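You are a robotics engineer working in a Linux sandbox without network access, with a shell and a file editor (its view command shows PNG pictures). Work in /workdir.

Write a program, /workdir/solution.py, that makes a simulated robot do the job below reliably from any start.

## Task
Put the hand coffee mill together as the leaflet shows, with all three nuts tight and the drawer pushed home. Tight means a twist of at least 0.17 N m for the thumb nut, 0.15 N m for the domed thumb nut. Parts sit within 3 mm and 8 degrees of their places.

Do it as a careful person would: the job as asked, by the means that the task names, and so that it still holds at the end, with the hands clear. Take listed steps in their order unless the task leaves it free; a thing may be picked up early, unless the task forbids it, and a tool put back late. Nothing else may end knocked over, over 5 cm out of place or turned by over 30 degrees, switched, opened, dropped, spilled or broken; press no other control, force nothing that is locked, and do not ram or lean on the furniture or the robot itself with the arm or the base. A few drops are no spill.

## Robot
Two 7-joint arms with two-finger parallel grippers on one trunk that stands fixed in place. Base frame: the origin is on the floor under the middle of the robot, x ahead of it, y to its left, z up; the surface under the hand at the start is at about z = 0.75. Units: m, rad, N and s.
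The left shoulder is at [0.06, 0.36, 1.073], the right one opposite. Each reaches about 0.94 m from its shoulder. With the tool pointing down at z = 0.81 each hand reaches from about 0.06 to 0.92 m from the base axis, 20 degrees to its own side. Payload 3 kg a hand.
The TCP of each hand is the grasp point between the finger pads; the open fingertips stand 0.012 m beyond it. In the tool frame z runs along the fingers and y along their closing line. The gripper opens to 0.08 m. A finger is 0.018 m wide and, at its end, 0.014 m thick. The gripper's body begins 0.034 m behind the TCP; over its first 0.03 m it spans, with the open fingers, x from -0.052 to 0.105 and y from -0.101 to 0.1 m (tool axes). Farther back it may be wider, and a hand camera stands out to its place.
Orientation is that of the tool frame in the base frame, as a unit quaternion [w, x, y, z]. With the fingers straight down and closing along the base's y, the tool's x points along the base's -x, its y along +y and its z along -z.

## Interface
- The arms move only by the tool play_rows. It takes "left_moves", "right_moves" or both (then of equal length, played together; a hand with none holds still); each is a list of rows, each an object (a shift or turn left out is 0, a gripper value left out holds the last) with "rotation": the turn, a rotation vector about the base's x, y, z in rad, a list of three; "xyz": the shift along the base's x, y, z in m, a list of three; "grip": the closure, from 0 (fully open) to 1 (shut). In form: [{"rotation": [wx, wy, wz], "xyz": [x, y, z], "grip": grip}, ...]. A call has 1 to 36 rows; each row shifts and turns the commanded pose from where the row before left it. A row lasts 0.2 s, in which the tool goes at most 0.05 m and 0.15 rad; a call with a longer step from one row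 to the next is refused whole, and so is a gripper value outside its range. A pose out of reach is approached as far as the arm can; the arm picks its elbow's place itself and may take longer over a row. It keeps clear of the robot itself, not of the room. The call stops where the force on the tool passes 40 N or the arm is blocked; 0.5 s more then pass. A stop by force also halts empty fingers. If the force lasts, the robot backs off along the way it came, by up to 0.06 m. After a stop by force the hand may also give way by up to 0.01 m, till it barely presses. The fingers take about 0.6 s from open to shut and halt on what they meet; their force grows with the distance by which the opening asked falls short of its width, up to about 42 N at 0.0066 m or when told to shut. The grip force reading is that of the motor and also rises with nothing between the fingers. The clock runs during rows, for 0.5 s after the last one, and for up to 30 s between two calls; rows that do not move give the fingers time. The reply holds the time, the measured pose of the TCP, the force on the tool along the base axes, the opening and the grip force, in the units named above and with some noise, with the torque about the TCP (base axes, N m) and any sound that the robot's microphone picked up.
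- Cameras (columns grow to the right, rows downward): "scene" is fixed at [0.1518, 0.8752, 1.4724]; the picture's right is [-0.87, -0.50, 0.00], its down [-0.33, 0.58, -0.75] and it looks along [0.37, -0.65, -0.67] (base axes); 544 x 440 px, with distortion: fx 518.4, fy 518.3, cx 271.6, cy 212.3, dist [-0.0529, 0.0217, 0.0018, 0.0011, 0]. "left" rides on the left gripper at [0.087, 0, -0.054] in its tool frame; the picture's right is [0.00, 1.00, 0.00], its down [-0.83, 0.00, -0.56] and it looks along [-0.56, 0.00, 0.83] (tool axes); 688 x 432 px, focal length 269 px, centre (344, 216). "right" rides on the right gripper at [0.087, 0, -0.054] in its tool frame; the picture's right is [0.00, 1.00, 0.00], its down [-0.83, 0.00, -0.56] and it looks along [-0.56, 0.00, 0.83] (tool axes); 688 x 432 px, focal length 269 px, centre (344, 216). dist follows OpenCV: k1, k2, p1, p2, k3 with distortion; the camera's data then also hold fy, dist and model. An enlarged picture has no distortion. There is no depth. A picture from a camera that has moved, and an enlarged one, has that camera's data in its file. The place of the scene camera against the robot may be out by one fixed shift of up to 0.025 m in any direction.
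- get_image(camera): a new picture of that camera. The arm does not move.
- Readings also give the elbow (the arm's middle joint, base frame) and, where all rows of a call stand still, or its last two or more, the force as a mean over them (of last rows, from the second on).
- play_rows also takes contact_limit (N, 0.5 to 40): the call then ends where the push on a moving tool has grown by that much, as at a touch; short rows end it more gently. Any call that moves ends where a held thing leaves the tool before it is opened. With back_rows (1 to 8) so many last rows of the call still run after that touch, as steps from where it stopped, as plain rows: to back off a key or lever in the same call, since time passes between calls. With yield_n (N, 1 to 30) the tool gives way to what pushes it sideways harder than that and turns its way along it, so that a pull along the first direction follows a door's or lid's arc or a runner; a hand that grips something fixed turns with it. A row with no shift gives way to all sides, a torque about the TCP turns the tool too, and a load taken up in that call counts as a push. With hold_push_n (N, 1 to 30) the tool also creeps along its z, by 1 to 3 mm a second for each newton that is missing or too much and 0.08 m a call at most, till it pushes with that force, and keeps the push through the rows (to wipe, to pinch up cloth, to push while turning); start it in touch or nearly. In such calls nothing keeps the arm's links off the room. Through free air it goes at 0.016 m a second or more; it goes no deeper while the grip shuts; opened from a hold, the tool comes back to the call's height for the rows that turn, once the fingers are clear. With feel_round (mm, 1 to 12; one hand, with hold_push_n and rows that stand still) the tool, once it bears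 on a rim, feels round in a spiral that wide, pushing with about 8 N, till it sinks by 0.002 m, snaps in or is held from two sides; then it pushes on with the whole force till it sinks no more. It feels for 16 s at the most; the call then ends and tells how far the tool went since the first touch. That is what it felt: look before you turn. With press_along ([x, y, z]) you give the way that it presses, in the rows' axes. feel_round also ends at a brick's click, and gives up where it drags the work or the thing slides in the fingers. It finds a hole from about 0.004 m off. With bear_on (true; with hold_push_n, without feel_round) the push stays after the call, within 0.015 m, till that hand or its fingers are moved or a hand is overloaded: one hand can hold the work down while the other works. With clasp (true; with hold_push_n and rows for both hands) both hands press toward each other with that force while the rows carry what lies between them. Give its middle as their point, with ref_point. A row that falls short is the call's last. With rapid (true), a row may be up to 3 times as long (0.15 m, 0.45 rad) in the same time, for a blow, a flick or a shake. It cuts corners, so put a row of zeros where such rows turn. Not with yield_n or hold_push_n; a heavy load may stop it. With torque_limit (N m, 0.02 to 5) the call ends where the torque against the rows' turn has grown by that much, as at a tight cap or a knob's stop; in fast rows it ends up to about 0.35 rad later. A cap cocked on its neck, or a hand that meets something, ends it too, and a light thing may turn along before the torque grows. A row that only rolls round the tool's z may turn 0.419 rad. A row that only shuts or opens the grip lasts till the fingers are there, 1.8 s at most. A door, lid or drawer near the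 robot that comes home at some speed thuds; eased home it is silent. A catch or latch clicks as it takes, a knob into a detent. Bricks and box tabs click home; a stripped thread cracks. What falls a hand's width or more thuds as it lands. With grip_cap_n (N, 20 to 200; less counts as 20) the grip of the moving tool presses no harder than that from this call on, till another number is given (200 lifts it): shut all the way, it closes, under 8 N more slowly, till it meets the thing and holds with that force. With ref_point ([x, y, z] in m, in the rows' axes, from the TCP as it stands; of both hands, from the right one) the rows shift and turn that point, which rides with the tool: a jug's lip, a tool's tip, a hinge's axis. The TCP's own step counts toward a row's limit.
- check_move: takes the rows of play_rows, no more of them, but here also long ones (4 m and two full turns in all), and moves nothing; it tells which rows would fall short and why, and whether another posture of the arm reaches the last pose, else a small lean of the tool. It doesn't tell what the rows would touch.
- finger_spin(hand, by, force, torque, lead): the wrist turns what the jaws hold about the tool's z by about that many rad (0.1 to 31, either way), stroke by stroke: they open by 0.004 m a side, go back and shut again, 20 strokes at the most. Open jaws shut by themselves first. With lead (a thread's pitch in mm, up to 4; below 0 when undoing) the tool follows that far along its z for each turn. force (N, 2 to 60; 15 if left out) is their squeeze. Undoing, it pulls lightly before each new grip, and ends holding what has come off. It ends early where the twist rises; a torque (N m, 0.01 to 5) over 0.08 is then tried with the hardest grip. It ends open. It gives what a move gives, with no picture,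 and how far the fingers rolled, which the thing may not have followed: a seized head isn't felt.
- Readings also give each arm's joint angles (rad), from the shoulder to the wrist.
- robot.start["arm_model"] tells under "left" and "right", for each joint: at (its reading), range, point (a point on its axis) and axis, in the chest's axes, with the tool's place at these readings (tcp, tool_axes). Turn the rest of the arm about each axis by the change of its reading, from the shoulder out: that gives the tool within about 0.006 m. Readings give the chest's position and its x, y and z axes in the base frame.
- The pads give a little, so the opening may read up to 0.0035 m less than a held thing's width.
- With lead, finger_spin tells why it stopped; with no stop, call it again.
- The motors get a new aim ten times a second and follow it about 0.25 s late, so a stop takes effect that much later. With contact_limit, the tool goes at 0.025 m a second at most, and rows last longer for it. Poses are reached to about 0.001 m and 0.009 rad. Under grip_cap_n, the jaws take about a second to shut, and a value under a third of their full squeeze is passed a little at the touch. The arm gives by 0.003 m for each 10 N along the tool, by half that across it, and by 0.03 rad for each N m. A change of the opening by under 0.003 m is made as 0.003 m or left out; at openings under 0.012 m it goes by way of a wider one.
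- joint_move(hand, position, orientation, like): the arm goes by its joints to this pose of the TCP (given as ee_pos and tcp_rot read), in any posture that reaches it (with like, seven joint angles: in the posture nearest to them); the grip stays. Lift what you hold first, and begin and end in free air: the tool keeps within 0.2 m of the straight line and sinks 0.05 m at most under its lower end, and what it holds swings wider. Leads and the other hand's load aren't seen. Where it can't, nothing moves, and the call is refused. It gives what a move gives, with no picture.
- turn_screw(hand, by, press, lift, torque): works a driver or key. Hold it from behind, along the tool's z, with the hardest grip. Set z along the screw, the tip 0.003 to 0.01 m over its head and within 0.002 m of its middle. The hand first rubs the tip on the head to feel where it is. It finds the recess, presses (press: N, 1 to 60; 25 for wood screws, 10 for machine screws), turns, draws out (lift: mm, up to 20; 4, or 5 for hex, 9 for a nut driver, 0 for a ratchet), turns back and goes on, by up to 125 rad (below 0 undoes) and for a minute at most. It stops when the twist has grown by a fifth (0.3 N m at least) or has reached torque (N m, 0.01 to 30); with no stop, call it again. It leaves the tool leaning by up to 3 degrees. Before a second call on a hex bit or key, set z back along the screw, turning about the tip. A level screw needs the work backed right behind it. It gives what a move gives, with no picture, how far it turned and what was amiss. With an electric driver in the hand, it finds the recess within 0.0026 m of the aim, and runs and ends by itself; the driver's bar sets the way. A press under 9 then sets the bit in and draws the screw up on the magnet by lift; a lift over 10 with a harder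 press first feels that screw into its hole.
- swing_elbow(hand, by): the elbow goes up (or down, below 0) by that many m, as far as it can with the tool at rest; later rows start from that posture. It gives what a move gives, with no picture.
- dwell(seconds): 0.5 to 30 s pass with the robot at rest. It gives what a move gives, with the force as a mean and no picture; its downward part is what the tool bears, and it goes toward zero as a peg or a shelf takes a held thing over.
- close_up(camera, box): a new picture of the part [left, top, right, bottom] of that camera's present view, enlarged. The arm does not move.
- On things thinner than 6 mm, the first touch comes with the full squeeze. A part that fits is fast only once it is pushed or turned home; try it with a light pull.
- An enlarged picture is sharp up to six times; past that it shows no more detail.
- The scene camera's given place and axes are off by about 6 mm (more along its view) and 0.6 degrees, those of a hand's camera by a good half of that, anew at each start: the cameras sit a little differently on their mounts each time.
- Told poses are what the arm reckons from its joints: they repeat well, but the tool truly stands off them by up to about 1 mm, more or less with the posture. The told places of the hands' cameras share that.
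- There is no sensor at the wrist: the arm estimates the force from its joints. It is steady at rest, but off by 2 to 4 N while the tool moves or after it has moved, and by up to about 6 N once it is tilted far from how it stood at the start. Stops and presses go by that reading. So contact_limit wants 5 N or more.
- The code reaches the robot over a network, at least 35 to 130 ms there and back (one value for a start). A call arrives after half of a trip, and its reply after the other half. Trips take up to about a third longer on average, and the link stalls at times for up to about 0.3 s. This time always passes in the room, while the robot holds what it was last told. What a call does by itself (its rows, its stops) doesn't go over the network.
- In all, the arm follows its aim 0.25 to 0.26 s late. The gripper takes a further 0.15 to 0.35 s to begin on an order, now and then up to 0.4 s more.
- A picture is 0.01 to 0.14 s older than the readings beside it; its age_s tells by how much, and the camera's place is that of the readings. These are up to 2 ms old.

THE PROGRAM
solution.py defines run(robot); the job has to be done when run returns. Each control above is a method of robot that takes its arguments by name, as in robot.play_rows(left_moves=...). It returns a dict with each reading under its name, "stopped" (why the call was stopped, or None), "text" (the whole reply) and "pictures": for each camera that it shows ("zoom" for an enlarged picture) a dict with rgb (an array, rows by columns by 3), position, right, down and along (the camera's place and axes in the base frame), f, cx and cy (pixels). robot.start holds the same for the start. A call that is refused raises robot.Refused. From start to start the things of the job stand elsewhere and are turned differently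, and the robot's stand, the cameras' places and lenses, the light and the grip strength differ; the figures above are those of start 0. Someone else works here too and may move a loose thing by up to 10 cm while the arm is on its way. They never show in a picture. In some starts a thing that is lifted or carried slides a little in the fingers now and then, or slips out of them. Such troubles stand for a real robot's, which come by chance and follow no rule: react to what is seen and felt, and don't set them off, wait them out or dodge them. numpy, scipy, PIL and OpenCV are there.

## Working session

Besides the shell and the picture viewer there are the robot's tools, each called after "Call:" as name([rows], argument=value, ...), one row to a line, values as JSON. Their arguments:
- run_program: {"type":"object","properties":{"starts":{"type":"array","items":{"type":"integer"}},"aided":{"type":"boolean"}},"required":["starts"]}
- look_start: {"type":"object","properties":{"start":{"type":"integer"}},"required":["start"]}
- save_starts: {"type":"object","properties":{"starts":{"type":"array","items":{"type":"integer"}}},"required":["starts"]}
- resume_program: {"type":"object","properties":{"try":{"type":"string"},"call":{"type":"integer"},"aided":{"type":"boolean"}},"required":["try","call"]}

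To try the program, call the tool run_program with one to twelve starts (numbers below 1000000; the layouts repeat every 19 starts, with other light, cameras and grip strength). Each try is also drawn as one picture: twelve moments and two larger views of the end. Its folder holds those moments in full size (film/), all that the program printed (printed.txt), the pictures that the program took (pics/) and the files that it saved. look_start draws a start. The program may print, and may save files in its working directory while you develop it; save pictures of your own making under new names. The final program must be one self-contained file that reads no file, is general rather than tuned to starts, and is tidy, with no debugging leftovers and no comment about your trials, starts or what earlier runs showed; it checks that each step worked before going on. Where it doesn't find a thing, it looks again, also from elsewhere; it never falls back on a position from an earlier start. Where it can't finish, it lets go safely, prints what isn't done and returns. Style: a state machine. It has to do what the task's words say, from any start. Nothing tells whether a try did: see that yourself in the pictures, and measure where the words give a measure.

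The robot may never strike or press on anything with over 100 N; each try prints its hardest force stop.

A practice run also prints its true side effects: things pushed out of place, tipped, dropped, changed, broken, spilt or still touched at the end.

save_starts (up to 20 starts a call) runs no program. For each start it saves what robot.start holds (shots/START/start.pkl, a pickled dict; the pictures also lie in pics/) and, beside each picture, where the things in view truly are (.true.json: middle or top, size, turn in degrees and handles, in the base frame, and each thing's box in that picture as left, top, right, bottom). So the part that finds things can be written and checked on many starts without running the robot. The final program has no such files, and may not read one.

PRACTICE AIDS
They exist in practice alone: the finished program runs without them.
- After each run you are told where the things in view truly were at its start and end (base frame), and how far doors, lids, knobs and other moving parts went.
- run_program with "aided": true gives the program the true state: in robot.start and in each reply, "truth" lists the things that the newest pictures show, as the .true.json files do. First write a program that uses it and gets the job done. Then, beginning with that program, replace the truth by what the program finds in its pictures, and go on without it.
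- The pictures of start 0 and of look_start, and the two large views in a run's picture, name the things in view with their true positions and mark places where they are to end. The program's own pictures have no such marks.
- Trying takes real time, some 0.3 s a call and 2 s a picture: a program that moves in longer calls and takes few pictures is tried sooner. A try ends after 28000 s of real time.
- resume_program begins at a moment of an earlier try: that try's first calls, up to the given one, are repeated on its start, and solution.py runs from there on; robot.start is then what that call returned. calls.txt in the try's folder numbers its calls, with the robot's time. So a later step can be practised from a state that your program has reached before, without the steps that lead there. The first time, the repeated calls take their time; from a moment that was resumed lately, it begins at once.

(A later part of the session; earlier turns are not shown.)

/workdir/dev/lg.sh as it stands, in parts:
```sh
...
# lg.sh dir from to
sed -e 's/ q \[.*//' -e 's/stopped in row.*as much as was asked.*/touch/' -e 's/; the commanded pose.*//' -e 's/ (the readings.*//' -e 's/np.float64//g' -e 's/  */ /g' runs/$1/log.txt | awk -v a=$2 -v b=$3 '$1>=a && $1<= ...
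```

```bash
cd /workdir; cat runs/058_start179/printed.txt | head -60; echo ------; cat runs/058_start173/printed.txt | head -40; echo -----; cat runs/058_start183/printed.txt | head -40
```

```text
first thumb nut: the part slipped out of the fingers
collar: the part slipped out of the fingers
domed nut: no hand could take it as it lay
domed nut: no hand could take it as it lay
domed nut: no hand could take it as it lay
domed nut: no hand could take it as it lay
The mill is put together.
------
domed nut: the part slipped out of the fingers
domed nut: no hand could take it as it lay
The mill is put together.
-----
hopper: the part slipped out of the fingers
first thumb nut: the part slipped out of the fingers
The mill is put together.
```

```bash
cd /workdir; grep -n -v "call play_rows\|call get_image\|call close_up\|call check_move" runs/058_start179/log.txt | sed -e 's/ q \[.*//' -e 's/np.float64//g' -e 's/  */ /g' | cut -c1-190 | awk -F'[: ]+' '$2>=1000' | head -150
```

```text
280:1019.3 c493 spot case 0.25 [656.0 281.2 750.5] y7.2 t0.1 | 0.15 [656.9 274.3 750.4] y97.1 t0.0 | 0.07 [680.9 460.7 748.7] y-0.7 t0.1 tint [[0.33, -0.2], [0.31, -0.21]]
281:1019.3 c493 orient [656.0 281.2 750.5] y-172.8 t0.0 tops [0.45, 0.42] fronts [84, -28, -26, -11]
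282:1050.2 c501 calib left [-1.8 -1.45 2.08] [ 0.0051 -0.0019 -0.0011] met 0.61 [656.0 280.8 750.1] y-172.8 t0.0
283:1050.2 c501 orient [656.0 280.8 750.1] y-172.8 t0.0 tops [0.61, 0.52] fronts [141, -26, -29, -10]
284:1050.2 c501 spot domed nut 0.25 [527.8 368.3 751.3] y-0.0 t0.0 | 0.22 [509.9 -261.5 750.2] y0.0 t0.0 | 0.18 [606.8 -157.9 750.1] y-0.0 t0.0 tint [[0.0, 0.04], [0.0, 0.05]]
285:1050.2 c501 spot bottle 0.28 [666.9 -199.9 745.2] y-6.2 t0.0 | 0.26 [506.0 -193.0 746.3] y1.1 t0.0 | 0.25 [667.3 -194.9 748.8] y80.5 t0.0 | 0.19 [576.4 -115.6 746.6] y8.9 t0.0 | 0.11 [57
286:1050.2 c501 PLAN domed nut
287:1050.2 c501 move left domed nut at [527.8 368.3 751.3] y-0.0 t0.0 h1.8>-1.2 lean 0.30>0.30 fit cpu 1.7
288:1050.2 c501 GRASP domed nut
289:1077.5 c504 fit d120 match domed met 0.52 d [ 0.6 -0.9 -0.2] [-0. -0. -0.] rel [115.7 -102.1 0.9] y172.8 t0.0
290:1077.5 c504 fit d121 match domed met 0.28 d [-0.8 4.4 0.7] [-0. -0.1 -0. ] rel [116.4 -107.5 1.8] y172.7 t0.1
291:1080.3 c506 feel short 0.1 F [2.7, 0.7, -0.6] side [ 0.2 -0.4 0.1]
292:1084.1 c510 grip 24.0 37.4
293:1085.2 c512 fit d122 match domed met 0.63 d [ 0.5 0.2 -0.3] [0.3 0.7 0. ] rel [115.4 -101.7 20.4] y172.8 t0.7
294:1085.2 c512 CARRY domed nut
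295:1092.5 c513 SEAT domed nut
296:1092.5 c514 fit d123 match domed met 0.70 d [0.8 0.9 0.2] [ 1. 0.5 -0. ] rel [-1.6 -0.9 176.4] y-0.0 t1.4
297:1092.5 c515 fit d124 sight_case case met 0.86 d [ 0.1 -0.1 0.2] [ 0. -0. -0.] [656.1 280.6 750.3] y-172.8 t0.0
298:1092.5 c516 square d125 [0.0, 0.0, 0.0, 0.0] False [0.8 -0.1 154.8] y125.1 t0.0
300:1096.6 c519 feel short 1.9 F [1.6, -0.5, -0.4] side [-0.1 0.2 1.9]
301:1097.8 c520 grip 34.0 0.1
302:1099.7 c522 CHECK domed nut
303:1099.7 c523 fit d126 sight_case case met 0.86 d [-0.1 0.1 -0. ] [ 0. -0. -0.] [656.1 280.7 750.3] y-172.8 t0.0
304:1099.7 c524 fit d127 match domed met 0.64 d [-0.9 0.3 0.3] [ 0.1 -0.1 0. ] rel [0.9 -0.4 166.2] y0.1 t0.2
305:1099.7 c524 PLAN domed nut
306:1099.7 c524 TIGHTEN domed nut
307:1106.1 c526 call swing_elbow 1.2s None 
308:1118.7 c530 fit d128 sight_case case met 0.68 d [-0. 0.4 -0. ] [ 0.1 0. -0.1] [656.1 281.1 750.3] y-172.9 t0.1
309:1118.7 c531 fit d129 match domed met 0.68 d [-0.6 -0.1 -0.5] [ 0.1 -0.2 0. ] rel [0.6 0.0 165.7] y172.9 t0.2
310:1121.4 c533 feel short -0.5 F [0.2, 0.2, -1.3] side [ 0. 0.1 -0.5]
311:1135.4 c538 fit d130 sight_case case met 0.75 d [ 0.1 -0.1 0.1] [ 0.1 0. -0. ] [656.2 281.0 750.4] y-172.9 t0.1
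312:1135.4 c539 fit d131 match domed met 0.75 d [-1. -0.2 -0.3] [ 0.1 -0.2 0. ] rel [1.0 0.1 165.5] y172.9 t0.3
313:1150.2 c544 fit d132 sight_case case met 0.74 d [-0.1 0.2 0.2] [ 0.1 0. -0. ] [656.0 281.2 750.5] y-172.9 t0.1
314:1150.2 c545 fit d133 match domed met 0.76 d [-0.8 -0.2 -0.6] [ 0.1 -0.3 -0. ] rel [0.9 0.1 164.8] y172.9 t0.3
315:1164.8 c550 fit d134 sight_case case met 0.71 d [ 0.1 -0. -0.1] [0.1 0. 0. ] [656.2 281.2 750.4] y-172.9 t0.1
316:1164.8 c551 fit d135 match domed met 0.75 d [-0.9 -0.2 -0.7] [ 0.2 -0.3 -0. ] rel [0.9 0.1 164.1] y172.9 t0.3
317:1178.6 c556 fit d136 sight_case case met 0.75 d [-0.1 -0.3 -0.3] [0.1 0. 0. ] [656.0 280.9 750.2] y-172.9 t0.1
318:1178.6 c557 fit d137 match domed met 0.75 d [-0.8 -0.1 -0.7] [ 0.2 -0.3 0. ] rel [0.8 0.0 163.4] y172.9 t0.3
319:1192.8 c562 fit d138 sight_case case met 0.73 d [0. 0.2 0.2] [ 0.1 0. -0. ] [656.0 281.1 750.4] y-172.9 t0.1
320:1192.8 c563 fit d139 match domed met 0.74 d [-0.8 -0.1 -0.6] [ 0.2 -0.3 0. ] rel [0.8 0.0 162.8] y172.9 t0.3
321:1207.1 c568 fit d140 sight_case case met 0.68 d [-0.3 -0. -0.1] [ 0.1 0. -0.1] [655.8 281.1 750.2] y-172.9 t0.1
322:1207.1 c569 fit d141 match domed met 0.74 d [-0.9 -0.2 -0.7] [ 0.2 -0.2 0. ] rel [0.9 0.1 162.1] y172.9 t0.3
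323:1221.4 c574 fit d142 sight_case case met 0.72 d [ 0.3 -0. 0.2] [0.1 0. 0. ] [656.1 281.0 750.4] y-172.9 t0.1
324:1221.4 c575 fit d143 match domed met 0.74 d [-1.3 -0.3 -0.7] [ 0.2 -0.4 0. ] rel [1.4 0.1 161.4] y172.9 t0.5
325:1235.6 c580 fit d144 sight_case case met 0.72 d [ 0.1 -0.3 -0.2] [0.1 0. 0. ] [656.2 280.7 750.3] y-172.9 t0.1
326:1235.6 c581 fit d145 match domed met 0.71 d [-1.1 -0.2 -0.7] [ 0.2 -0.3 0. ] rel [1.1 0.1 160.7] y172.9 t0.3
327:1250.0 c586 fit d146 sight_case case met 0.70 d [-0.2 0.4 0.1] [ 0.1 0. -0. ] [656.0 281.1 750.4] y-172.9 t0.1
328:1250.0 c587 fit d147 match domed met 0.72 d [-1. -0.3 -0.4] [ 0.3 -0.3 0. ] rel [1.0 0.1 160.3] y172.9 t0.3
329:1259.2 c591 call finger_spin 6.2s None 0.698
330:1275.0 c597 fit d148 sight_case case met 0.74 d [ 0.1 -0.1 -0.1] [ 0.1 0. -0. ] [656.1 281.1 750.3] y-172.9 t0.1
331:1275.0 c598 fit d149 match domed met 0.72 d [-0.6 -0.1 -0.3] [ 0.2 -0.2 0. ] rel [0.7 0.1 160.0] y172.9 t0.3
332:1290.9 c602 call finger_spin 12.9s the twist at the wrist rose to the torque asked for 0.035
333:1293.6 c605 fit d150 sight_crank crank met 0.66 d [-0.6 -0.4 -0. ] [ 0.3 -0.2 0.6] rel [0.7 0.3 150.0] y94.5 t0.3
334:1293.6 c606 fit d151 sight_case case met 0.74 d [-0. -0.1 0.1] [0.1 0. 0. ] [656.1 280.9 750.4] y-172.9 t0.1
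335:1293.6 c607 fit d152 match domed met 0.72 d [-0.9 -0.1 -0. ] [ 0.1 -0.2 -0. ] rel [0.9 -0.0 159.9] y172.9 t0.3
336:1300.7 c612 fit d153 sight_crank crank met 0.55 d [-0.2 -0.2 0. ] [ 0.3 -0. -0.8] rel [0.9 0.4 150.0] y33.7 t0.5
337:1300.7 c613 fit d154 sight_case case met 0.73 d [ 0.1 -0.1 0.1] [0.1 0. 0. ] [656.2 280.9 750.5] y-172.8 t0.1
338:1300.7 c614 fit d155 match domed met 0.66 d [-1.2 -0.4 -0.2] [ 0.1 -0.4 -0. ] rel [1.2 0.2 159.7] y172.8 t0.4
339:1307.5 c619 fit d156 sight_crank crank met 0.57 d [-1.1 -0. -0.2] [ 0.2 -0.6 -0.3] rel [2.0 0.3 149.8] y-0.3 t1.0
340:1310.0 c620 PLAN domed nut
341:1310.0 c620 move left drawer at [536.7 7.2 750.4] y-49.3 t0.1 h-2.4>-3.0 lean -0.00>-0.00 to [416.1 51.7 750.1] y-79.3 t0.1 cpu 2.2
342:1310.0 c620 GRASP drawer
343:1327.6 c624 fit d157 match drawer met 0.74 d [ 0.7 0. -0. ] [-0. 0. -0.1] [537.4 7.2 750.4] y-49.4 t0.1
344:1330.3 c626 feel short -0.4 F [-0.2, 0.7, -0.7] side [ 0.1 0.2 -0.4]
345:1334.1 c630 grip 4.6 37.3
346:1336.0 c633 fit d158 match drawer met 0.68 d [-0.3 -0.6 -0.3] [ 0.1 -0.2 -0.1] [537.2 6.8 770.1] y-49.5 t0.1
347:1336.0 c633 CARRY drawer
348:1338.0 c634 SET_DOWN drawer
349:1338.0 c635 fit d159 match drawer met 0.71 d [0.1 0. 0.2] [-0.1 0. -0. ] [415.3 52.1 764.6] y-79.4 t0.1
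350:1342.6 c639 feel short 0.4 F [1.2, -0.1, 0.0] side [-1.1 -0.4 0.4]
351:1344.3 c640 grip 13.5 0.1
352:1345.5 c642 fit d160 match drawer met 0.73 d [-0.3 0.4 0.3] [ 0. 0. -0.2] [414.7 51.9 750.3] y-79.5 t0.0
353:1345.5 c642 PLAN drawer
354:1345.5 c642 move left drawer at [414.7 51.9 750.3] y-79.5 t0.0 h0.2>-1.4 lean -0.30>-0.30 fit cpu 0.1
355:1345.5 c642 GRASP drawer
356:1350.0 c645 fit d161 sight_case case met 0.80 d [-0.1 -0.6 -0.6] [-0. 0. 0.1] [656.1 280.3 749.9] y-172.8 t0.0
357:1354.8 c647 fit d162 match drawer met 0.68 d [0.1 0.5 0. ] [ 0. -0.1 0.2] [414.7 52.4 750.4] y-79.3 t0.1
358:1357.5 c649 feel short -0.4 F [1.1, 1.6, -0.7] side [ 0. 0.4 -0.4]
359:1361.4 c653 grip 4.3 37.0
360:1363.3 c656 fit d163 match drawer met 0.58 d [-0.3 0.6 1. ] [ 0. -0. -0.1] [414.1 53.4 771.0] y-79.4 t0.1
361:1363.3 c656 CARRY drawer
362:1371.3 c658 SEAT drawer
363:1371.3 c659 fit d164 match drawer met 0.59 d [-0.8 0.9 -0.1] [ 0. 0.2 -0.1] [630.2 484.1 770.9] y-173.0 t0.3
364:1380.6 c669 feel short 0.8 F [0.9, 1.2, 2.4] side [-0.6 0.8 0.3]
365:1381.4 c670 feel short 0.8 F [2.6, 1.9, 1.0] side [ 0.9 -0.1 -0.6]
366:1382.5 c671 feel short 0.4 F [0.9, 3.2, -0.1] side [-0.2 0.4 0.1]
367:1383.5 c672 feel short 0.4 F [-0.2, 3.9, 2.0] side [-1.2 -0.7 0.1]
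368:1386.4 c673 feel short 0.2 F [-0.9, 1.8, 1.7] side [0.5 0.3 0.8]
369:1388.0 c674 grip 14.3 0.0
370:1390.6 c676 CHECK drawer
371:1390.6 c677 fit d165 sight_case case met 0.77 d [0.1 0.1 0.6] [0. 0. 0.2] [656.2 280.4 750.5] y-172.5 t0.0
372:1390.6 c678 fit d166 match drawer met 0.58 d [ 1.1 -1.1 -0.6] [-0.1 0.3 -0.2] rel [-1.0 -108.7 12.2] y-0.3 t0.3
373:1390.6 c678 PLAN drawer
374:1390.6 c678 PUSH drawer
375:1392.4 c680 fit d167 sight_case case met 0.77 d [ 0.1 -0.1 0.1] [-0.1 0. -0.4] [656.3 280.3 750.6] y-172.9 t0.1
376:1392.4 c681 fit d168 match drawer met 0.70 d [ 0.3 -0.8 -1.1] [-1. -0.2 0.6] rel [-0.2 -107.8 11.7] y0.3 t1.0
377:1397.9 c683 feel short 0.2 F [0.9, 2.5, -0.2] side [-0.9 0.1 -1.3]
378:1401.2 c686 fit d169 sight_case case met 0.75 d [-0.2 -0. -0.2] [-0.1 0. -0.1] [656.1 280.2 750.5] y-173.1 t0.1
379:1401.2 c687 fit d170 match drawer met 0.58 d [ 0.3 1. -0.8] [1. 0.5 0.4] rel [-0.4 -65.2 12.0] y0.4 t1.1
380:1401.2 c687 PLAN drawer
381:1401.2 c687 LEAVE drawer
382:1405.6 c688 END cpu 360
```

```bash
cd /workdir; cat dev/h_job.py
```

```text
# --------------------------------------------------------------------------- the job

STEP_UP = 8                 # how much too high the drawer is brought before the case, mm
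# The stages of its far end from there: how far before, beside and over its entry, mm, and how far askew, rad.
ONTO_PLINTH = ((94, -3, STEP_UP, 0.1), (78, -3, STEP_UP, 0.1), (78, -3, 0, 0.1))
CORNER_FIRST = ((69, -3, 0, 0.1), (69, 2, 0, 0.1), (62, 1.5, 0, 0.04), (54, 0, 0, 0))
# How far past home each push on the drawer aims, and how near to home it has then to be seen, mm. A push that aims
# past home ends at the drawer's stop, so each leaves less to be asked of the picture.
PUSHES = ((1, 1), (3, 2.5), (6, 3))
HOME = 1.5 * MM             # how near to its seat a nut has to be seen
SETBACKS_A_STEP, MOVES_A_STEP = 14, 24      # after so many, a step is given up
TIME_ALLOWED = 5000         # s


class State(Enum):
    SURVEY = auto()         # find the parts and the obstacles
    PLAN = auto()           # choose what to do next
    FIND = auto()           # look for a part whose place is not known
    MEASURE = auto()        # see how the spindle's square is turned
    GRASP = auto()
    CARRY = auto()
    SEAT = auto()           # put the held part into its place on the mill
    CHECK = auto()          # see that it sits there
    SET_DOWN = auto()       # put the held part on the table
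    SHOVE = auto()          # push a part that no hand can take into another place or pose
    TIGHTEN = auto()
    PUSH = auto()           # push the drawer home
    RECOVER = auto()        # get free after a setback
    LEAVE = auto()          # take the hands clear and tell what is not done
    END = auto()


class Job:
    """The state machine. Each state is a method that returns the next one, or raises a setback."""

    def __init__(self, robot):
        self.crew = Crew(robot)
        self.bench = self.crew.bench
        self.step = self.bench.case         # the first part of the leaflet that is not done
        self.move = None
        self.ways_out = {}                  # for a hand in a tight place, the pose that frees it
        self.setbacks, self.moves = Counter(), Counter()
        self.surveyed = self.measured = False

    def run(self):
        state = State.SURVEY
        while state is not State.END:
            try:
                state = getattr(self, state.name.lower())()
            except Exception as trouble:
                state = self.take_note(trouble)

    def take_note(self, trouble):
        """Books a setback; after every few, the whole table is looked over afresh."""
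        print(f"{self.step.name}: {trouble}")
        self.setbacks[self.step] += 1
        if self.setbacks[self.step] % 4 == 0:
            self.surveyed = False
        if isinstance(trouble, Dropped):
            self.lose_hold()
        return State.RECOVER if self.setbacks[self.step] < SETBACKS_A_STEP + 4 else State.LEAVE

    def lose_hold(self):
        hold, self.crew.hold = self.crew.hold, None
        if hold:
            frame = hold.arm.tool @ inverse(hold.grip)
            hold.part.frame, hold.part.known = shifted(frame, Z * (TABLE - lowest(hold.part.shape, frame))), False

    def come_out(self):
        while self.ways_out:
            arm, tool = self.ways_out.popitem()
            arm.go(tool)

    # ---- choosing and finding

    def survey(self):
        self.crew.survey()
        self.surveyed = True
        return State.PLAN

    def missing(self):
        """A part that has to be found before going on."""
        return next((part for part in self.bench.parts
                     if not part.known and (part is self.step or part.frame is not None)), None)

    def plan(self):
        """Takes up the first part of the leaflet that is not done; the case is done once there is room round it."""
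        bench = self.bench
        if all(part.done for part in bench.parts):
            return State.LEAVE
        part = self.step = next(part for part in bench.parts if not part.done)
        bench.caution, clock = 1, max(arm.reading["t"] for arm in bench.arms)
        if self.setbacks[part] >= SETBACKS_A_STEP or self.moves[part] >= MOVES_A_STEP or clock > TIME_ALLOWED:
            return State.LEAVE
        if not self.surveyed:
            return State.SURVEY
        if self.missing():
            return State.FIND
        if part.mounted:
            return State.PUSH if part is bench.drawer else State.TIGHTEN
        if part is bench.crank and not self.measured:
            return State.MEASURE
        self.moves[part] += 1
        if part is bench.case:
            will_do = self.moves[part] > 8 or bench.roomy(part.frame, 1 / self.moves[part])
            self.move = None if will_do else bench.relocation()
            part.done = self.move is None
            return State.PLAN if part.done else State.GRASP
        self.move = bench.safest(lambda: bench.moves(part))
        return State.GRASP if self.move else State.SHOVE

    def find(self):
        """Looks for the missing part: where it was, round about there, and then all over the table."""
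        crew, part = self.crew, self.missing()
        if part is self.bench.case:
            views = [view for view, in crew.tour(STEPS[:1])]
            crew.spot_case(views)
            crew.measure_case(views)
            return State.PLAN
        if part.frame is None or not (part is self.step and crew.search_entry(part)
                                      or crew.examine(part, part.frame) or crew.search_near(part)):
            if not crew.search_table(part, self.setbacks[self.step]):
                part.frame = None
                raise Setback(f"the {part.name} is nowhere to be seen")
        if part is self.step:
            self.bench.admit(part)
        return State.PLAN

    def measure(self):
        """The crank fits the square in four ways only, and has to leave one side free for the hand that stops it."""
        crew, bench, arm = self.crew, self.bench, self.bench.left
        bench.kept_side = next((side for _, side, _, _ in bench.brakes(bench.built(bench.crank))), math.nan)
        crew.call_in(arm)
        square = carry(bench.spindle.frame, Z * SQUARE * MM)
        for tool in islice(bench.viewpoints(arm, square, 0.01, heading_of(arm.tool), (0,)), 0, None, 3):
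            with suppress(NoWay):
                crew.travel(arm, tool)
                crew.sight_case(arm)
                self.measured = crew.sight_square(arm)
            if self.measured:
                return State.PLAN
        raise Setback("the spindle's square is not to be seen")

    # ---- taking and placing

    def grasp(self):
        """Measures the part from just over it, takes it if it still lies as planned, and sees how it is held."""
        crew, hold = self.crew, self.move.hold
        arm, part, before = hold.arm, hold.part, hold.part.frame
        crew.call_in(arm)
        if self.move.fitting and part is self.bench.drawer:
            crew.face_case(arm, heading_of(self.move.goal @ hold.grip))     # the held drawer hides the case
        part.spoilt += (part.frame @ hold.grip,)
        crew.travel(arm, shifted(part.frame @ hold.grip, Z * HOVER), min(hold.width + TO_TAKE, SPAN))
        lying = lowest(part.shape, part.frame) < TABLE + 3 * MM and tilt_of(part.frame) < 0.1
        part.known = crew.sight(arm, part, LYING if lying else ANYHOW)
        if not part.known or apart(part.frame, before) > 5 * MM or angle_between(part.frame, before) > 0.2:
            part.spoilt = part.spoilt[:-1]
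            return State.PLAN
        tool = part.frame @ hold.grip
        self.ways_out[arm] = shifted(tool, Z * HOVER)
        arm.go(shifted(tool, Z * 18 * MM))
        if arm.feel(tool) > 2 * MM:
            raise Setback(f"the fingers met something on the way down to the {part.name}")
        arm.settle(tool)
        arm.grip(0)
        if not hold.width - 4 * MM < arm.opening < hold.width + 2 * MM:
            arm.grip(min(hold.width + TO_TAKE, SPAN))
            part.known = False
            raise Setback(f"the fingers did not close on the {part.name} as they should")
        crew.hold, part.spoilt = hold._replace(grip=inverse(part.frame) @ arm.tool), ()
        self.ways_out.clear()
        if part is self.bench.drawer:
            arm.shift(self.bench.way_free())
        arm.shift(Z * (8 * MM if part is self.bench.case else RISE))
        lifted = arm.tool @ inverse(crew.hold.grip)
        self.check_hold()
        sagged = np.linalg.norm(turn_between(part.frame, lifted) * (1, 1, 0)) > 0.1
        if lying and self.move.fitting and (sagged or apart(crew.hold.grip, hold.grip) > 4 * MM):
            raise Setback(f"the {part.name} has begun to slide in the fingers")
        return State.CARRY

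    def check_hold(self):
        if not self.crew.gauge():
            raise Setback(f"the {self.crew.hold.part.name} does not sit in the fingers as it should")

    def bring(self, tool):
        """Takes the load to a tool pose, round the mill rather than over it."""
        hold = self.crew.hold
        for beside in islice(self.bench.detours(hold, tool), 1):
            with suppress(NoWay):
                self.crew.travel(hold.arm, beside)
        self.crew.travel(hold.arm, tool)

    def carry(self):
        """Brings the held part before its place on the mill, or over a place on the table."""
        hold, goal = self.crew.hold, self.move.goal
        if not self.move.fitting:
            self.bring(shifted(goal @ hold.grip, Z * 14 * MM))
            return State.SET_DOWN
        if apart(hold.grip, self.move.hold.grip) > 2 * MM or not np.allclose(hold.grip, self.move.hold.grip, atol=0.08):
            goal = self.bench.landing(hold, self.bench.cloud(hold.part), {})[1]
        if goal is None:
            raise Setback(f"the {hold.part.name} has turned in the fingers")
        gate = shifted(goal @ hold.grip, self.bench.way(hold.part) * hold.part.gates[0] * MM)
        self.bring(shifted(gate, Z * STEP_UP * MM) if hold.part is self.bench.drawer else gate)
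        return State.SEAT

    def aim(self, gate):
        """The tool pose that puts the held part at its entry, from fresh measures of both."""
        crew, bench = self.crew, self.bench
        arm, part = crew.hold.arm, crew.hold.part
        self.check_hold()
        crew.sight_case(arm)
        over_spindle = part.entry[2, 3] + gate * part.way[2] > 0.13
        if over_spindle:
            crew.sight_square(arm)
        entry = bench.nearest_entry(part)
        if angle_between(part.frame, entry) > 0.85:
            raise Setback(f"the {part.name} has turned in the fingers")
        if over_spindle:
            entry[:2, 3] = bench.spindle.frame[:2, 3]
        return entry @ crew.hold.grip

    def advance(self, gate, end):
        """Takes the held part from one distance before its entry to a lesser one, or else back; tells which."""
        arm, part = self.crew.hold.arm, self.crew.hold.part
        tool, way = self.aim(gate), self.bench.way(part)
        if apart(arm.tool, shifted(tool, way * gate)) > 3 * MM:
            arm.go(shifted(tool, way * gate))
            tool = self.aim(gate)
        arm.settle(shifted(tool, way * gate))
        goal, allowed = shifted(tool, way * end), 2 * MM if end > 0 else part.slack - end
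        if arm.feel(goal) < allowed or arm.wriggle(goal, -way) < allowed:
            return True
        arm.go(shifted(tool, way * gate))
        return False

    def slide_in(self):
        """Sets the drawer's far end on the plinth, which gives it its height, works it into the opening corner
        first, and slides it in as far as the hand has room; tells whether it went."""
        def poised(back, aside, up, skew):
            skewed = pivoted(tool, carry(entry, DRAWER_END), Z * skew)
            return shifted(skewed, entry[:3, :3] @ (aside, -back, up) * MM)

        self.check_hold()
        arm, drawer, grip, width = self.crew.hold
        entry, way, cloud = self.bench.nearest_entry(drawer), self.bench.way(drawer), self.bench.cloud(drawer)
        tool = pivoted(entry, entry[:3, 3], entry[:3, 0] * -0.015) @ grip
        for stage in ONTO_PLINTH:
            arm.settle(poised(*stage))
        for stage in CORNER_FIRST:
            arm.feel(poised(*stage))
        spare = min(room(shifted(tool, Z * rise), width + TO_LET_GO, cloud, 1) for rise in (0, CLEAR))
        goal = shifted(tool, -way * np.clip(spare - 5 * MM, 0, 10 * MM))
        short = arm.feel(goal)
        if short > 3 * MM:
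            short = arm.wriggle(goal, -way)
            short = arm.feel(shifted(arm.tool, -way * short))
        return short < 12 * MM

    def seat(self):
        """Leads the held part into the mill, aiming anew at each gate, and lets go of it."""
        crew, bench = self.crew, self.bench
        arm, part = crew.hold.arm, crew.hold.part
        way, stops = bench.way(part), np.array([*part.gates, -1]) * MM
        self.ways_out[arm], self.measured = arm.tool, False
        if not (self.slide_in() if part is bench.drawer else
                all(any(self.advance(*stage) for _ in range(3)) for stage in pairwise(stops))):
            raise Setback(f"the {part.name} will not go in")
        part.frame, part.mounted = bench.on_way(part, arm.tool @ inverse(crew.hold.grip)), True
        width, crew.hold = crew.hold.width, None
        self.ways_out.clear()
        arm.grip(width + TO_LET_GO)
        arm.shift(Z * CLEAR)
        arm.shift(way * max(part.gates[0] * MM - CLEAR, 10 * MM))
        return State.CHECK

    def check(self):
        """Goes on only if the part that was let go is seen in its place."""
        hold, part = self.move.hold, self.step
        self.crew.sight_case(hold.arm)
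        part.known = self.crew.sight(hold.arm, part, SEATED, swung(part.frame, hold.grip, SAGS))
        if not self.bench.admit(part):
            raise Setback(f"the {part.name} does not sit in its place")
        return State.PLAN

    def set_down(self):
        """Lowers the held part till it touches the table, lets go of it and sees how it lies."""
        crew, seen = self.crew, self.crew.gauge()
        arm, part, grip, width = crew.hold
        if seen and angle_between(part.frame, self.move.goal) < 0.25:
            arm.settle(shifted(self.move.goal @ grip, Z * 10 * MM))
        foot = min(lowest(part.shape, arm.tool @ inverse(grip)) + 1 * MM, underside(arm.tool))
        arm.feel(shifted(arm.tool, Z * (TABLE - foot)))
        self.lose_hold()
        arm.grip(min(width + TO_LET_GO, SPAN))
        arm.shift(Z * HOVER)
        if tilt_of(part.frame) < 0.3:
            part.frame = upright(part.frame)
            part.known = crew.sight(arm, part, LYING)
        return State.PLAN

    def shove(self):
        """Pushes the part, or the mill beside it; the part has then to be found again."""
        crew, bench, part = self.crew, self.bench, self.step
        shove = bench.safest(lambda: bench.shoves(part))
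        part.known, part.spoilt = False, ()
        if shove:
            arm, pushed, start, end = shove
            crew.call_in(arm)
            crew.travel(arm, shifted(start, Z * HOVER), 0)
            self.ways_out[arm] = arm.tool
            if arm.feel(start) < 2 * MM:
                arm.feel(end, FIRM if pushed is bench.case else TOUCH)
                bench.note(pushed, shifted(pushed.frame, (arm.tool - start)[:3, 3] * (1, 1, 0)))
                pushed.known = False
        raise Setback("no hand could take it as it lay")

    # ---- screwing and pushing

    def over_nut(self, nut, heading):
        """The tool pose that grips a nut on its thread, and how far the nut has yet to go down."""
        crew, bench = self.crew, self.bench
        crew.sight_case(bench.left)
        home = bench.home(nut)[:3, 3]
        nut.frame = pose((*home[:2], nut.frame[2, 3]))
        if not crew.sight(bench.left, nut, ON_AXIS):
            nut.mounted = nut.known = False
            raise Setback(f"the {nut.name} is not on its thread")
        return bench.screw_tool(nut, nut.frame[:3, 3], heading), nut.frame[2, 3] - home[2]

    def run_down(self, nut, heading, sweep):
        """Screws a nut on till it has come home and the fingers slip on it, then tries whether it is tight."""
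        arm = self.bench.left
        tool, gap = self.over_nut(nut, heading)
        arm.go(shifted(tool, Z * 14 * MM))
        if arm.feel(tool) > 2 * MM:
            raise Setback(f"the fingers met something on the way down to the {nut.name}")
        stroke, gaps = arm.stroke_rows(sweep, nut.pinches[0].width * MM, SCREW_OPENING), [gap]
        while len(gaps) < 9 or gaps[-9] - gaps[-1] > 1 * MM:
            arm.settle(tool)
            arm.play(stroke * (36 // len(stroke)))
            tool, gap = self.over_nut(nut, heading)
            gaps.append(gap)
            if max(gaps[-3:]) < HOME:
                arm.settle(tool)
                tight = arm.withstands(nut.twist * (1.05 if max(gaps[-5:]) < HOME else 1.2))
                arm.go(tool)
                if tight:
                    return
        raise Setback(f"the {nut.name} does not go home")

    def stop_crank(self):
        """Puts the right hand in the way of the crank's knob; returns that side and the window left for the nut."""
        crew, bench = self.crew, self.bench
        crew.park(bench.left)
        for bench.caution, least in product(CAUTIONS, (FAIR_SWEEP, LEAST_SWEEP)):
            for stop, side, heading, sweep in bench.brakes(bench.cloud(bench.dome, bench.crank), least):
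                if abs(wrap(side - yaw_of(bench.crank.frame))) > KNOB_ROOM:
                    with suppress(NoWay):
                        crew.travel(bench.right, stop @ pose(-Z * STAND_OFF), 0)
                        self.ways_out[bench.right] = bench.right.tool
                        bench.right.go(stop)
                        return side, heading, sweep
        raise Setback("there is no room to stop the crank")

    def turn_crank(self, heading, sweep):
        """Turns the crank, by its tight nut, to the side where the leaflet shows it."""
        bench, arm = self.bench, self.bench.left
        for _ in range(12):
            self.crew.sight_crank(arm)
            ahead = wrap(yaw_of(bench.crank.frame) - yaw_of(bench.case.frame) - 3.06) + 3.06
            if ahead < 0.06:
                return
            angle = min(ahead, sweep)
            arm.settle(self.over_nut(bench.dome, heading)[0])
            arm.play(arm.stroke_rows(angle, bench.dome.pinches[0].width * MM, SCREW_OPENING))
            bench.crank.frame = bench.crank.frame @ pose(yaw=-angle)

    def tighten(self):
        """Screws a nut tight. The spindle would turn with the domed nut, so the right hand stops the crank."""
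        crew, bench, nut = self.crew, self.bench, self.step
        left, right = bench.arms
        if nut is bench.dome:
            side, heading, sweep = self.stop_crank()
        else:
            heading, sweep = bench.safest(lambda: [bench.window(nut, bench.cloud(nut), LEAST_SWEEP)]) or (None, None)
            if sweep is None:
                raise Setback("there is no room to turn it")
            crew.call_in(left)
        crew.travel(left, shifted(bench.screw_tool(nut, nut.frame[:3, 3], heading), Z * HOVER), SCREW_OPENING)
        self.ways_out[left] = left.tool
        self.run_down(nut, heading, sweep)
        nut.done = True
        if nut is bench.dome:
            bench.crank.frame = pose(bench.crank.frame[:3, 3], yaw=side + 0.3)
            right.go(self.ways_out.pop(right))
            self.turn_crank(heading, sweep)
        self.come_out()
        return State.PLAN

    def face_drawer(self, arm, grip):
        """Looks at the drawer from before it; returns whether it was seen, and the way from its knob's home to its
        knob. The grip is the pose of the fingers at that home, in the case's axes."""
        crew, bench, drawer = self.crew, self.bench, self.bench.drawer
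        way = bench.way(drawer)
        crew.travel(arm, shifted(bench.case.frame @ grip, way * (drawer.rest_of_way * MM + RUN_UP) + Z * OUTLOOK), 0)
        crew.sight_case(arm)
        places = [shifted(bench.home(drawer), way * out) for out in np.arange(0, 0.11, 0.012)]
        far = [*places[:5], *map(bench.hanging, places[4:])]
        seen = crew.sight(arm, drawer, (0.003, 0.003, 0.002, 0.02, 0.02, 0.02), [bench.hanging(drawer.frame)], far)
        return seen, carry(drawer.frame, DRAWER_KNOB) - carry(bench.home(drawer), DRAWER_KNOB)

    def lift_drawer(self, arm, touch):
        """Takes the hanging drawer by its knob, which the fingers would touch at a pose, and slides it in level."""
        bench, drawer = self.bench, self.bench.drawer
        way = bench.way(drawer)
        self.ways_out[arm] = shifted(touch, way * RUN_UP + Z * HOVER)
        arm.follow(between(arm.tool, shifted(touch, way * RUN_UP), stride=0.02), KNOB_OPENING)
        arm.feel(shifted(touch, -way * 16 * MM))
        arm.grip(0)
        grip, entry = inverse(drawer.frame) @ arm.tool, bench.case.frame @ drawer.entry
        arm.feel(pose(bench.on_way(drawer, drawer.frame)[:3, 3], entry[:3, :3]) @ grip, FIRM)
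        arm.feel(shifted(entry, -way * 12 * MM) @ grip)
        drawer.frame = arm.tool @ inverse(grip)
        arm.grip(KNOB_OPENING)
        self.come_out()

    def push(self):
        """Pushes the drawer by its knob till it has met its stop and is seen to be home."""
        bench, drawer = self.bench, self.bench.drawer
        arm, tool = bench.safest(lambda: [bench.pusher(bench.cloud(drawer))]) or (None, None)
        if arm is None:
            raise Setback("there is no room to push it")
        self.crew.call_in(arm)
        grip = inverse(bench.case.frame) @ tool
        seen, off = self.face_drawer(arm, grip)
        for beyond, allowed in PUSHES:
            if seen and off[2] < -5 * MM:
                self.lift_drawer(arm, shifted(bench.case.frame @ grip, off))
                seen, off = self.face_drawer(arm, grip)
            if not seen:
                break
            tool, way = bench.case.frame @ grip, bench.way(drawer)
            arm.go(shifted(tool, off + way * (max(drawer.rest_of_way * MM - off @ way, 0) + RUN_UP)))
            self.ways_out[arm] = arm.tool
            out = arm.feel(shifted(tool, -way * beyond * MM), 12) - beyond * MM
            drawer.frame = shifted(bench.home(drawer), way * max(out, 0))
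            self.come_out()
            seen, off = self.face_drawer(arm, grip)
            if seen and out < 6 * MM and off @ way < allowed * MM:
                drawer.done = True
                return State.PLAN
        drawer.known = drawer.mounted = seen
        raise Setback("the drawer does not go home")

    # ---- getting free

    def recover(self):
        """Backs out of any tight place, and has a part that is still held put down."""
        crew, bench = self.crew, self.bench
        if crew.hold and crew.hold.arm.opening < 0.4 * crew.hold.width:
            self.lose_hold()
        self.come_out()
        if crew.hold is None:
            return State.PLAN
        doubt = 0 if crew.gauge() else np.ptp(crew.hold.part.shape.bounds, axis=0).max()     # how far it may hang down
        hold = crew.hold
        cloud = np.vstack([bench.cloud(hold.part), bench.case.cloud[:0 if hold.part is bench.case else None]])
        here = hold.part.middle(hold.arm.tool @ inverse(hold.grip))
        spots = [here[:2], *bench.free_spots(here, cloud)]
        for goal, _ in bench.set_downs(hold, spots, cloud, heading_of(hold.arm.tool)):
            self.move = Move(hold, shifted(goal, Z * doubt), False)
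            return State.CARRY
        self.move = Move(hold, hold.arm.tool @ inverse(hold.grip), False)
        return State.SET_DOWN

    def leave(self):
        """Puts down what is held, parks both arms and prints what is not done."""
        hold, self.crew.hold = self.crew.hold, None
        for arm in self.bench.arms:
            with suppress(Exception):
                if hold and hold.arm is arm:
                    arm.feel(at_height(arm.tool, TABLE + 15 * MM))
                    arm.grip(min(arm.opening + TO_TAKE, SPAN))
                self.crew.park(arm)
        undone = [part.name for part in self.bench.parts if not part.done]
        print(f"Not done: {', '.join(undone)}." if undone else "The mill is put together.")
        return State.END


def run(robot):
    Job(robot).run()
```

```bash
cd /workdir; grep -v "call play_rows\|call get_image\|call close_up\|call check_move" runs/058_start179/log.txt | sed -e 's/ q \[.*//' -e 's/np.float64//g' -e 's/  */ /g' | cut -c1-200 | awk '$1>=800 && $1<=1052' | head -90; grep -m3 "spot domed" runs/058_start179/log.txt | cut -c1-300
```

```text
 800.4 c428 feel short 1.7 F [-2.1, 2.6, 3.2] side [ 0.1 -0. 1.7]
 802.4 c429 grip 20.0 0.0
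 804.3 c431 CHECK crank
 804.3 c432 fit d111 sight_case case met 0.84 d [-0.1 0.1 -0. ] [0. 0. 0.] [656.3 280.6 750.6] y-172.8 t0.0
 804.3 c433 fit d112 match crank met 0.55 d [-0.4 -0.5 -0.6] [2. 1.9 1. ] rel [0.4 0.4 150.1] y125.9 t2.7
 804.3 c433 fit d113 match crank met 0.71 d [-0.2 -0.6 -2. ] [1. 0.1 1. ] rel [0.8 -0.2 151.0] y126.0 t7.7
 804.3 c433 PLAN crank
 804.3 c433 SHOVE domed nut
 804.3 c433 SETBACK no hand could take it as it lay
 804.3 c433 RECOVER domed nut
 804.3 c433 PLAN domed nut
 804.3 c433 FIND domed nut
 836.5 c437 make_out d114 domed nut met 0.47 ev 90 [770.4 436.6 767.2] y132.1 t113.3 -> [752.8 416.5 758.8] y-54.4 t66.4
 848.0 c441 make_out d115 domed nut met 0.51 ev 107 [752.8 416.5 758.8] y-54.4 t66.4 -> [736.9 433.2 763.7] y106.5 t66.7
 848.0 c441 PLAN domed nut
 848.0 c441 SHOVE domed nut
 848.0 c441 SETBACK no hand could take it as it lay
 848.0 c441 RECOVER domed nut
 848.0 c441 PLAN domed nut
 848.0 c441 FIND domed nut
 884.8 c445 make_out d116 domed nut met 0.47 ev 85 [736.9 433.2 763.7] y106.5 t66.7 -> [752.7 415.6 759.2] y-98.2 t64.1
 896.7 c449 make_out d117 domed nut met 0.53 ev 113 [752.7 415.6 759.2] y-98.2 t64.1 -> [737.4 431.5 762.6] y141.4 t66.8
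 896.7 c449 PLAN domed nut
 896.7 c449 SHOVE domed nut
 896.7 c449 SETBACK no hand could take it as it lay
 896.7 c449 RECOVER domed nut
 896.7 c449 PLAN domed nut
 896.7 c449 FIND domed nut
 933.6 c453 make_out d118 domed nut met 0.44 ev 66 [737.4 431.5 762.6] y141.4 t66.8 -> [751.3 419.2 762.0] y-47.7 t64.2
 945.4 c457 make_out d119 domed nut met 0.55 ev 114 [751.3 419.2 762.0] y-47.7 t64.2 -> [738.5 418.7 759.4] y-82.2 t67.3
 945.4 c457 PLAN domed nut
 945.4 c457 SHOVE domed nut
 945.4 c457 SETBACK no hand could take it as it lay
 945.4 c457 RECOVER domed nut
 945.4 c457 PLAN domed nut
 945.4 c457 SURVEY domed nut
1019.3 c493 spot case 0.25 [656.0 281.2 750.5] y7.2 t0.1 | 0.15 [656.9 274.3 750.4] y97.1 t0.0 | 0.07 [680.9 460.7 748.7] y-0.7 t0.1 tint [[0.33, -0.2], [0.31, -0.21]]
1019.3 c493 orient [656.0 281.2 750.5] y-172.8 t0.0 tops [0.45, 0.42] fronts [84, -28, -26, -11]
1050.2 c501 calib left [-1.8 -1.45 2.08] [ 0.0051 -0.0019 -0.0011] met 0.61 [656.0 280.8 750.1] y-172.8 t0.0
1050.2 c501 orient [656.0 280.8 750.1] y-172.8 t0.0 tops [0.61, 0.52] fronts [141, -26, -29, -10]
1050.2 c501 spot domed nut 0.25 [527.8 368.3 751.3] y-0.0 t0.0 | 0.22 [509.9 -261.5 750.2] y0.0 t0.0 | 0.18 [606.8 -157.9 750.1] y-0.0 t0.0 tint [[0.0, 0.04], [0.0, 0.05]]
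1050.2 c501 spot bottle 0.28 [666.9 -199.9 745.2] y-6.2 t0.0 | 0.26 [506.0 -193.0 746.3] y1.1 t0.0 | 0.25 [667.3 -194.9 748.8] y80.5 t0.0 | 0.19 [576.4 -115.6 746.6] y8.9 t0.0 | 0.11 [579.9 -118.0 744
1050.2 c501 PLAN domed nut
1050.2 c501 move left domed nut at [527.8 368.3 751.3] y-0.0 t0.0 h1.8>-1.2 lean 0.30>0.30 fit cpu 1.7
1050.2 c501 GRASP domed nut
  85.4 c47    spot domed nut 0.18 [606.7 -158.3 751.7] y0.0 t0.0 | 0.16 [1014.0 294.2 750.8] y-0.0 t0.0 | 0.14 [537.1 373.7 751.7] y0.0 t0.0 tint [[0.31, -1.09], [-0.04, -0.04]]
  85.4 c47    spot domed nut 0.16 [1014.0 294.2 750.8] y-0.0 t0.0 | 0.14 [773.8 398.7 750.9] y-0.0 t0.0 | 0.14 [537.1 373.7 751.7] y0.0 t0.0 tint [[-0.27, 0.31], [-0.05, 0.06]]
1050.2 c501    spot domed nut 0.25 [527.8 368.3 751.3] y-0.0 t0.0 | 0.22 [509.9 -261.5 750.2] y0.0 t0.0 | 0.18 [606.8 -157.9 750.1] y-0.0 t0.0 tint [[0.0, 0.04], [0.0, 0.05]]
```

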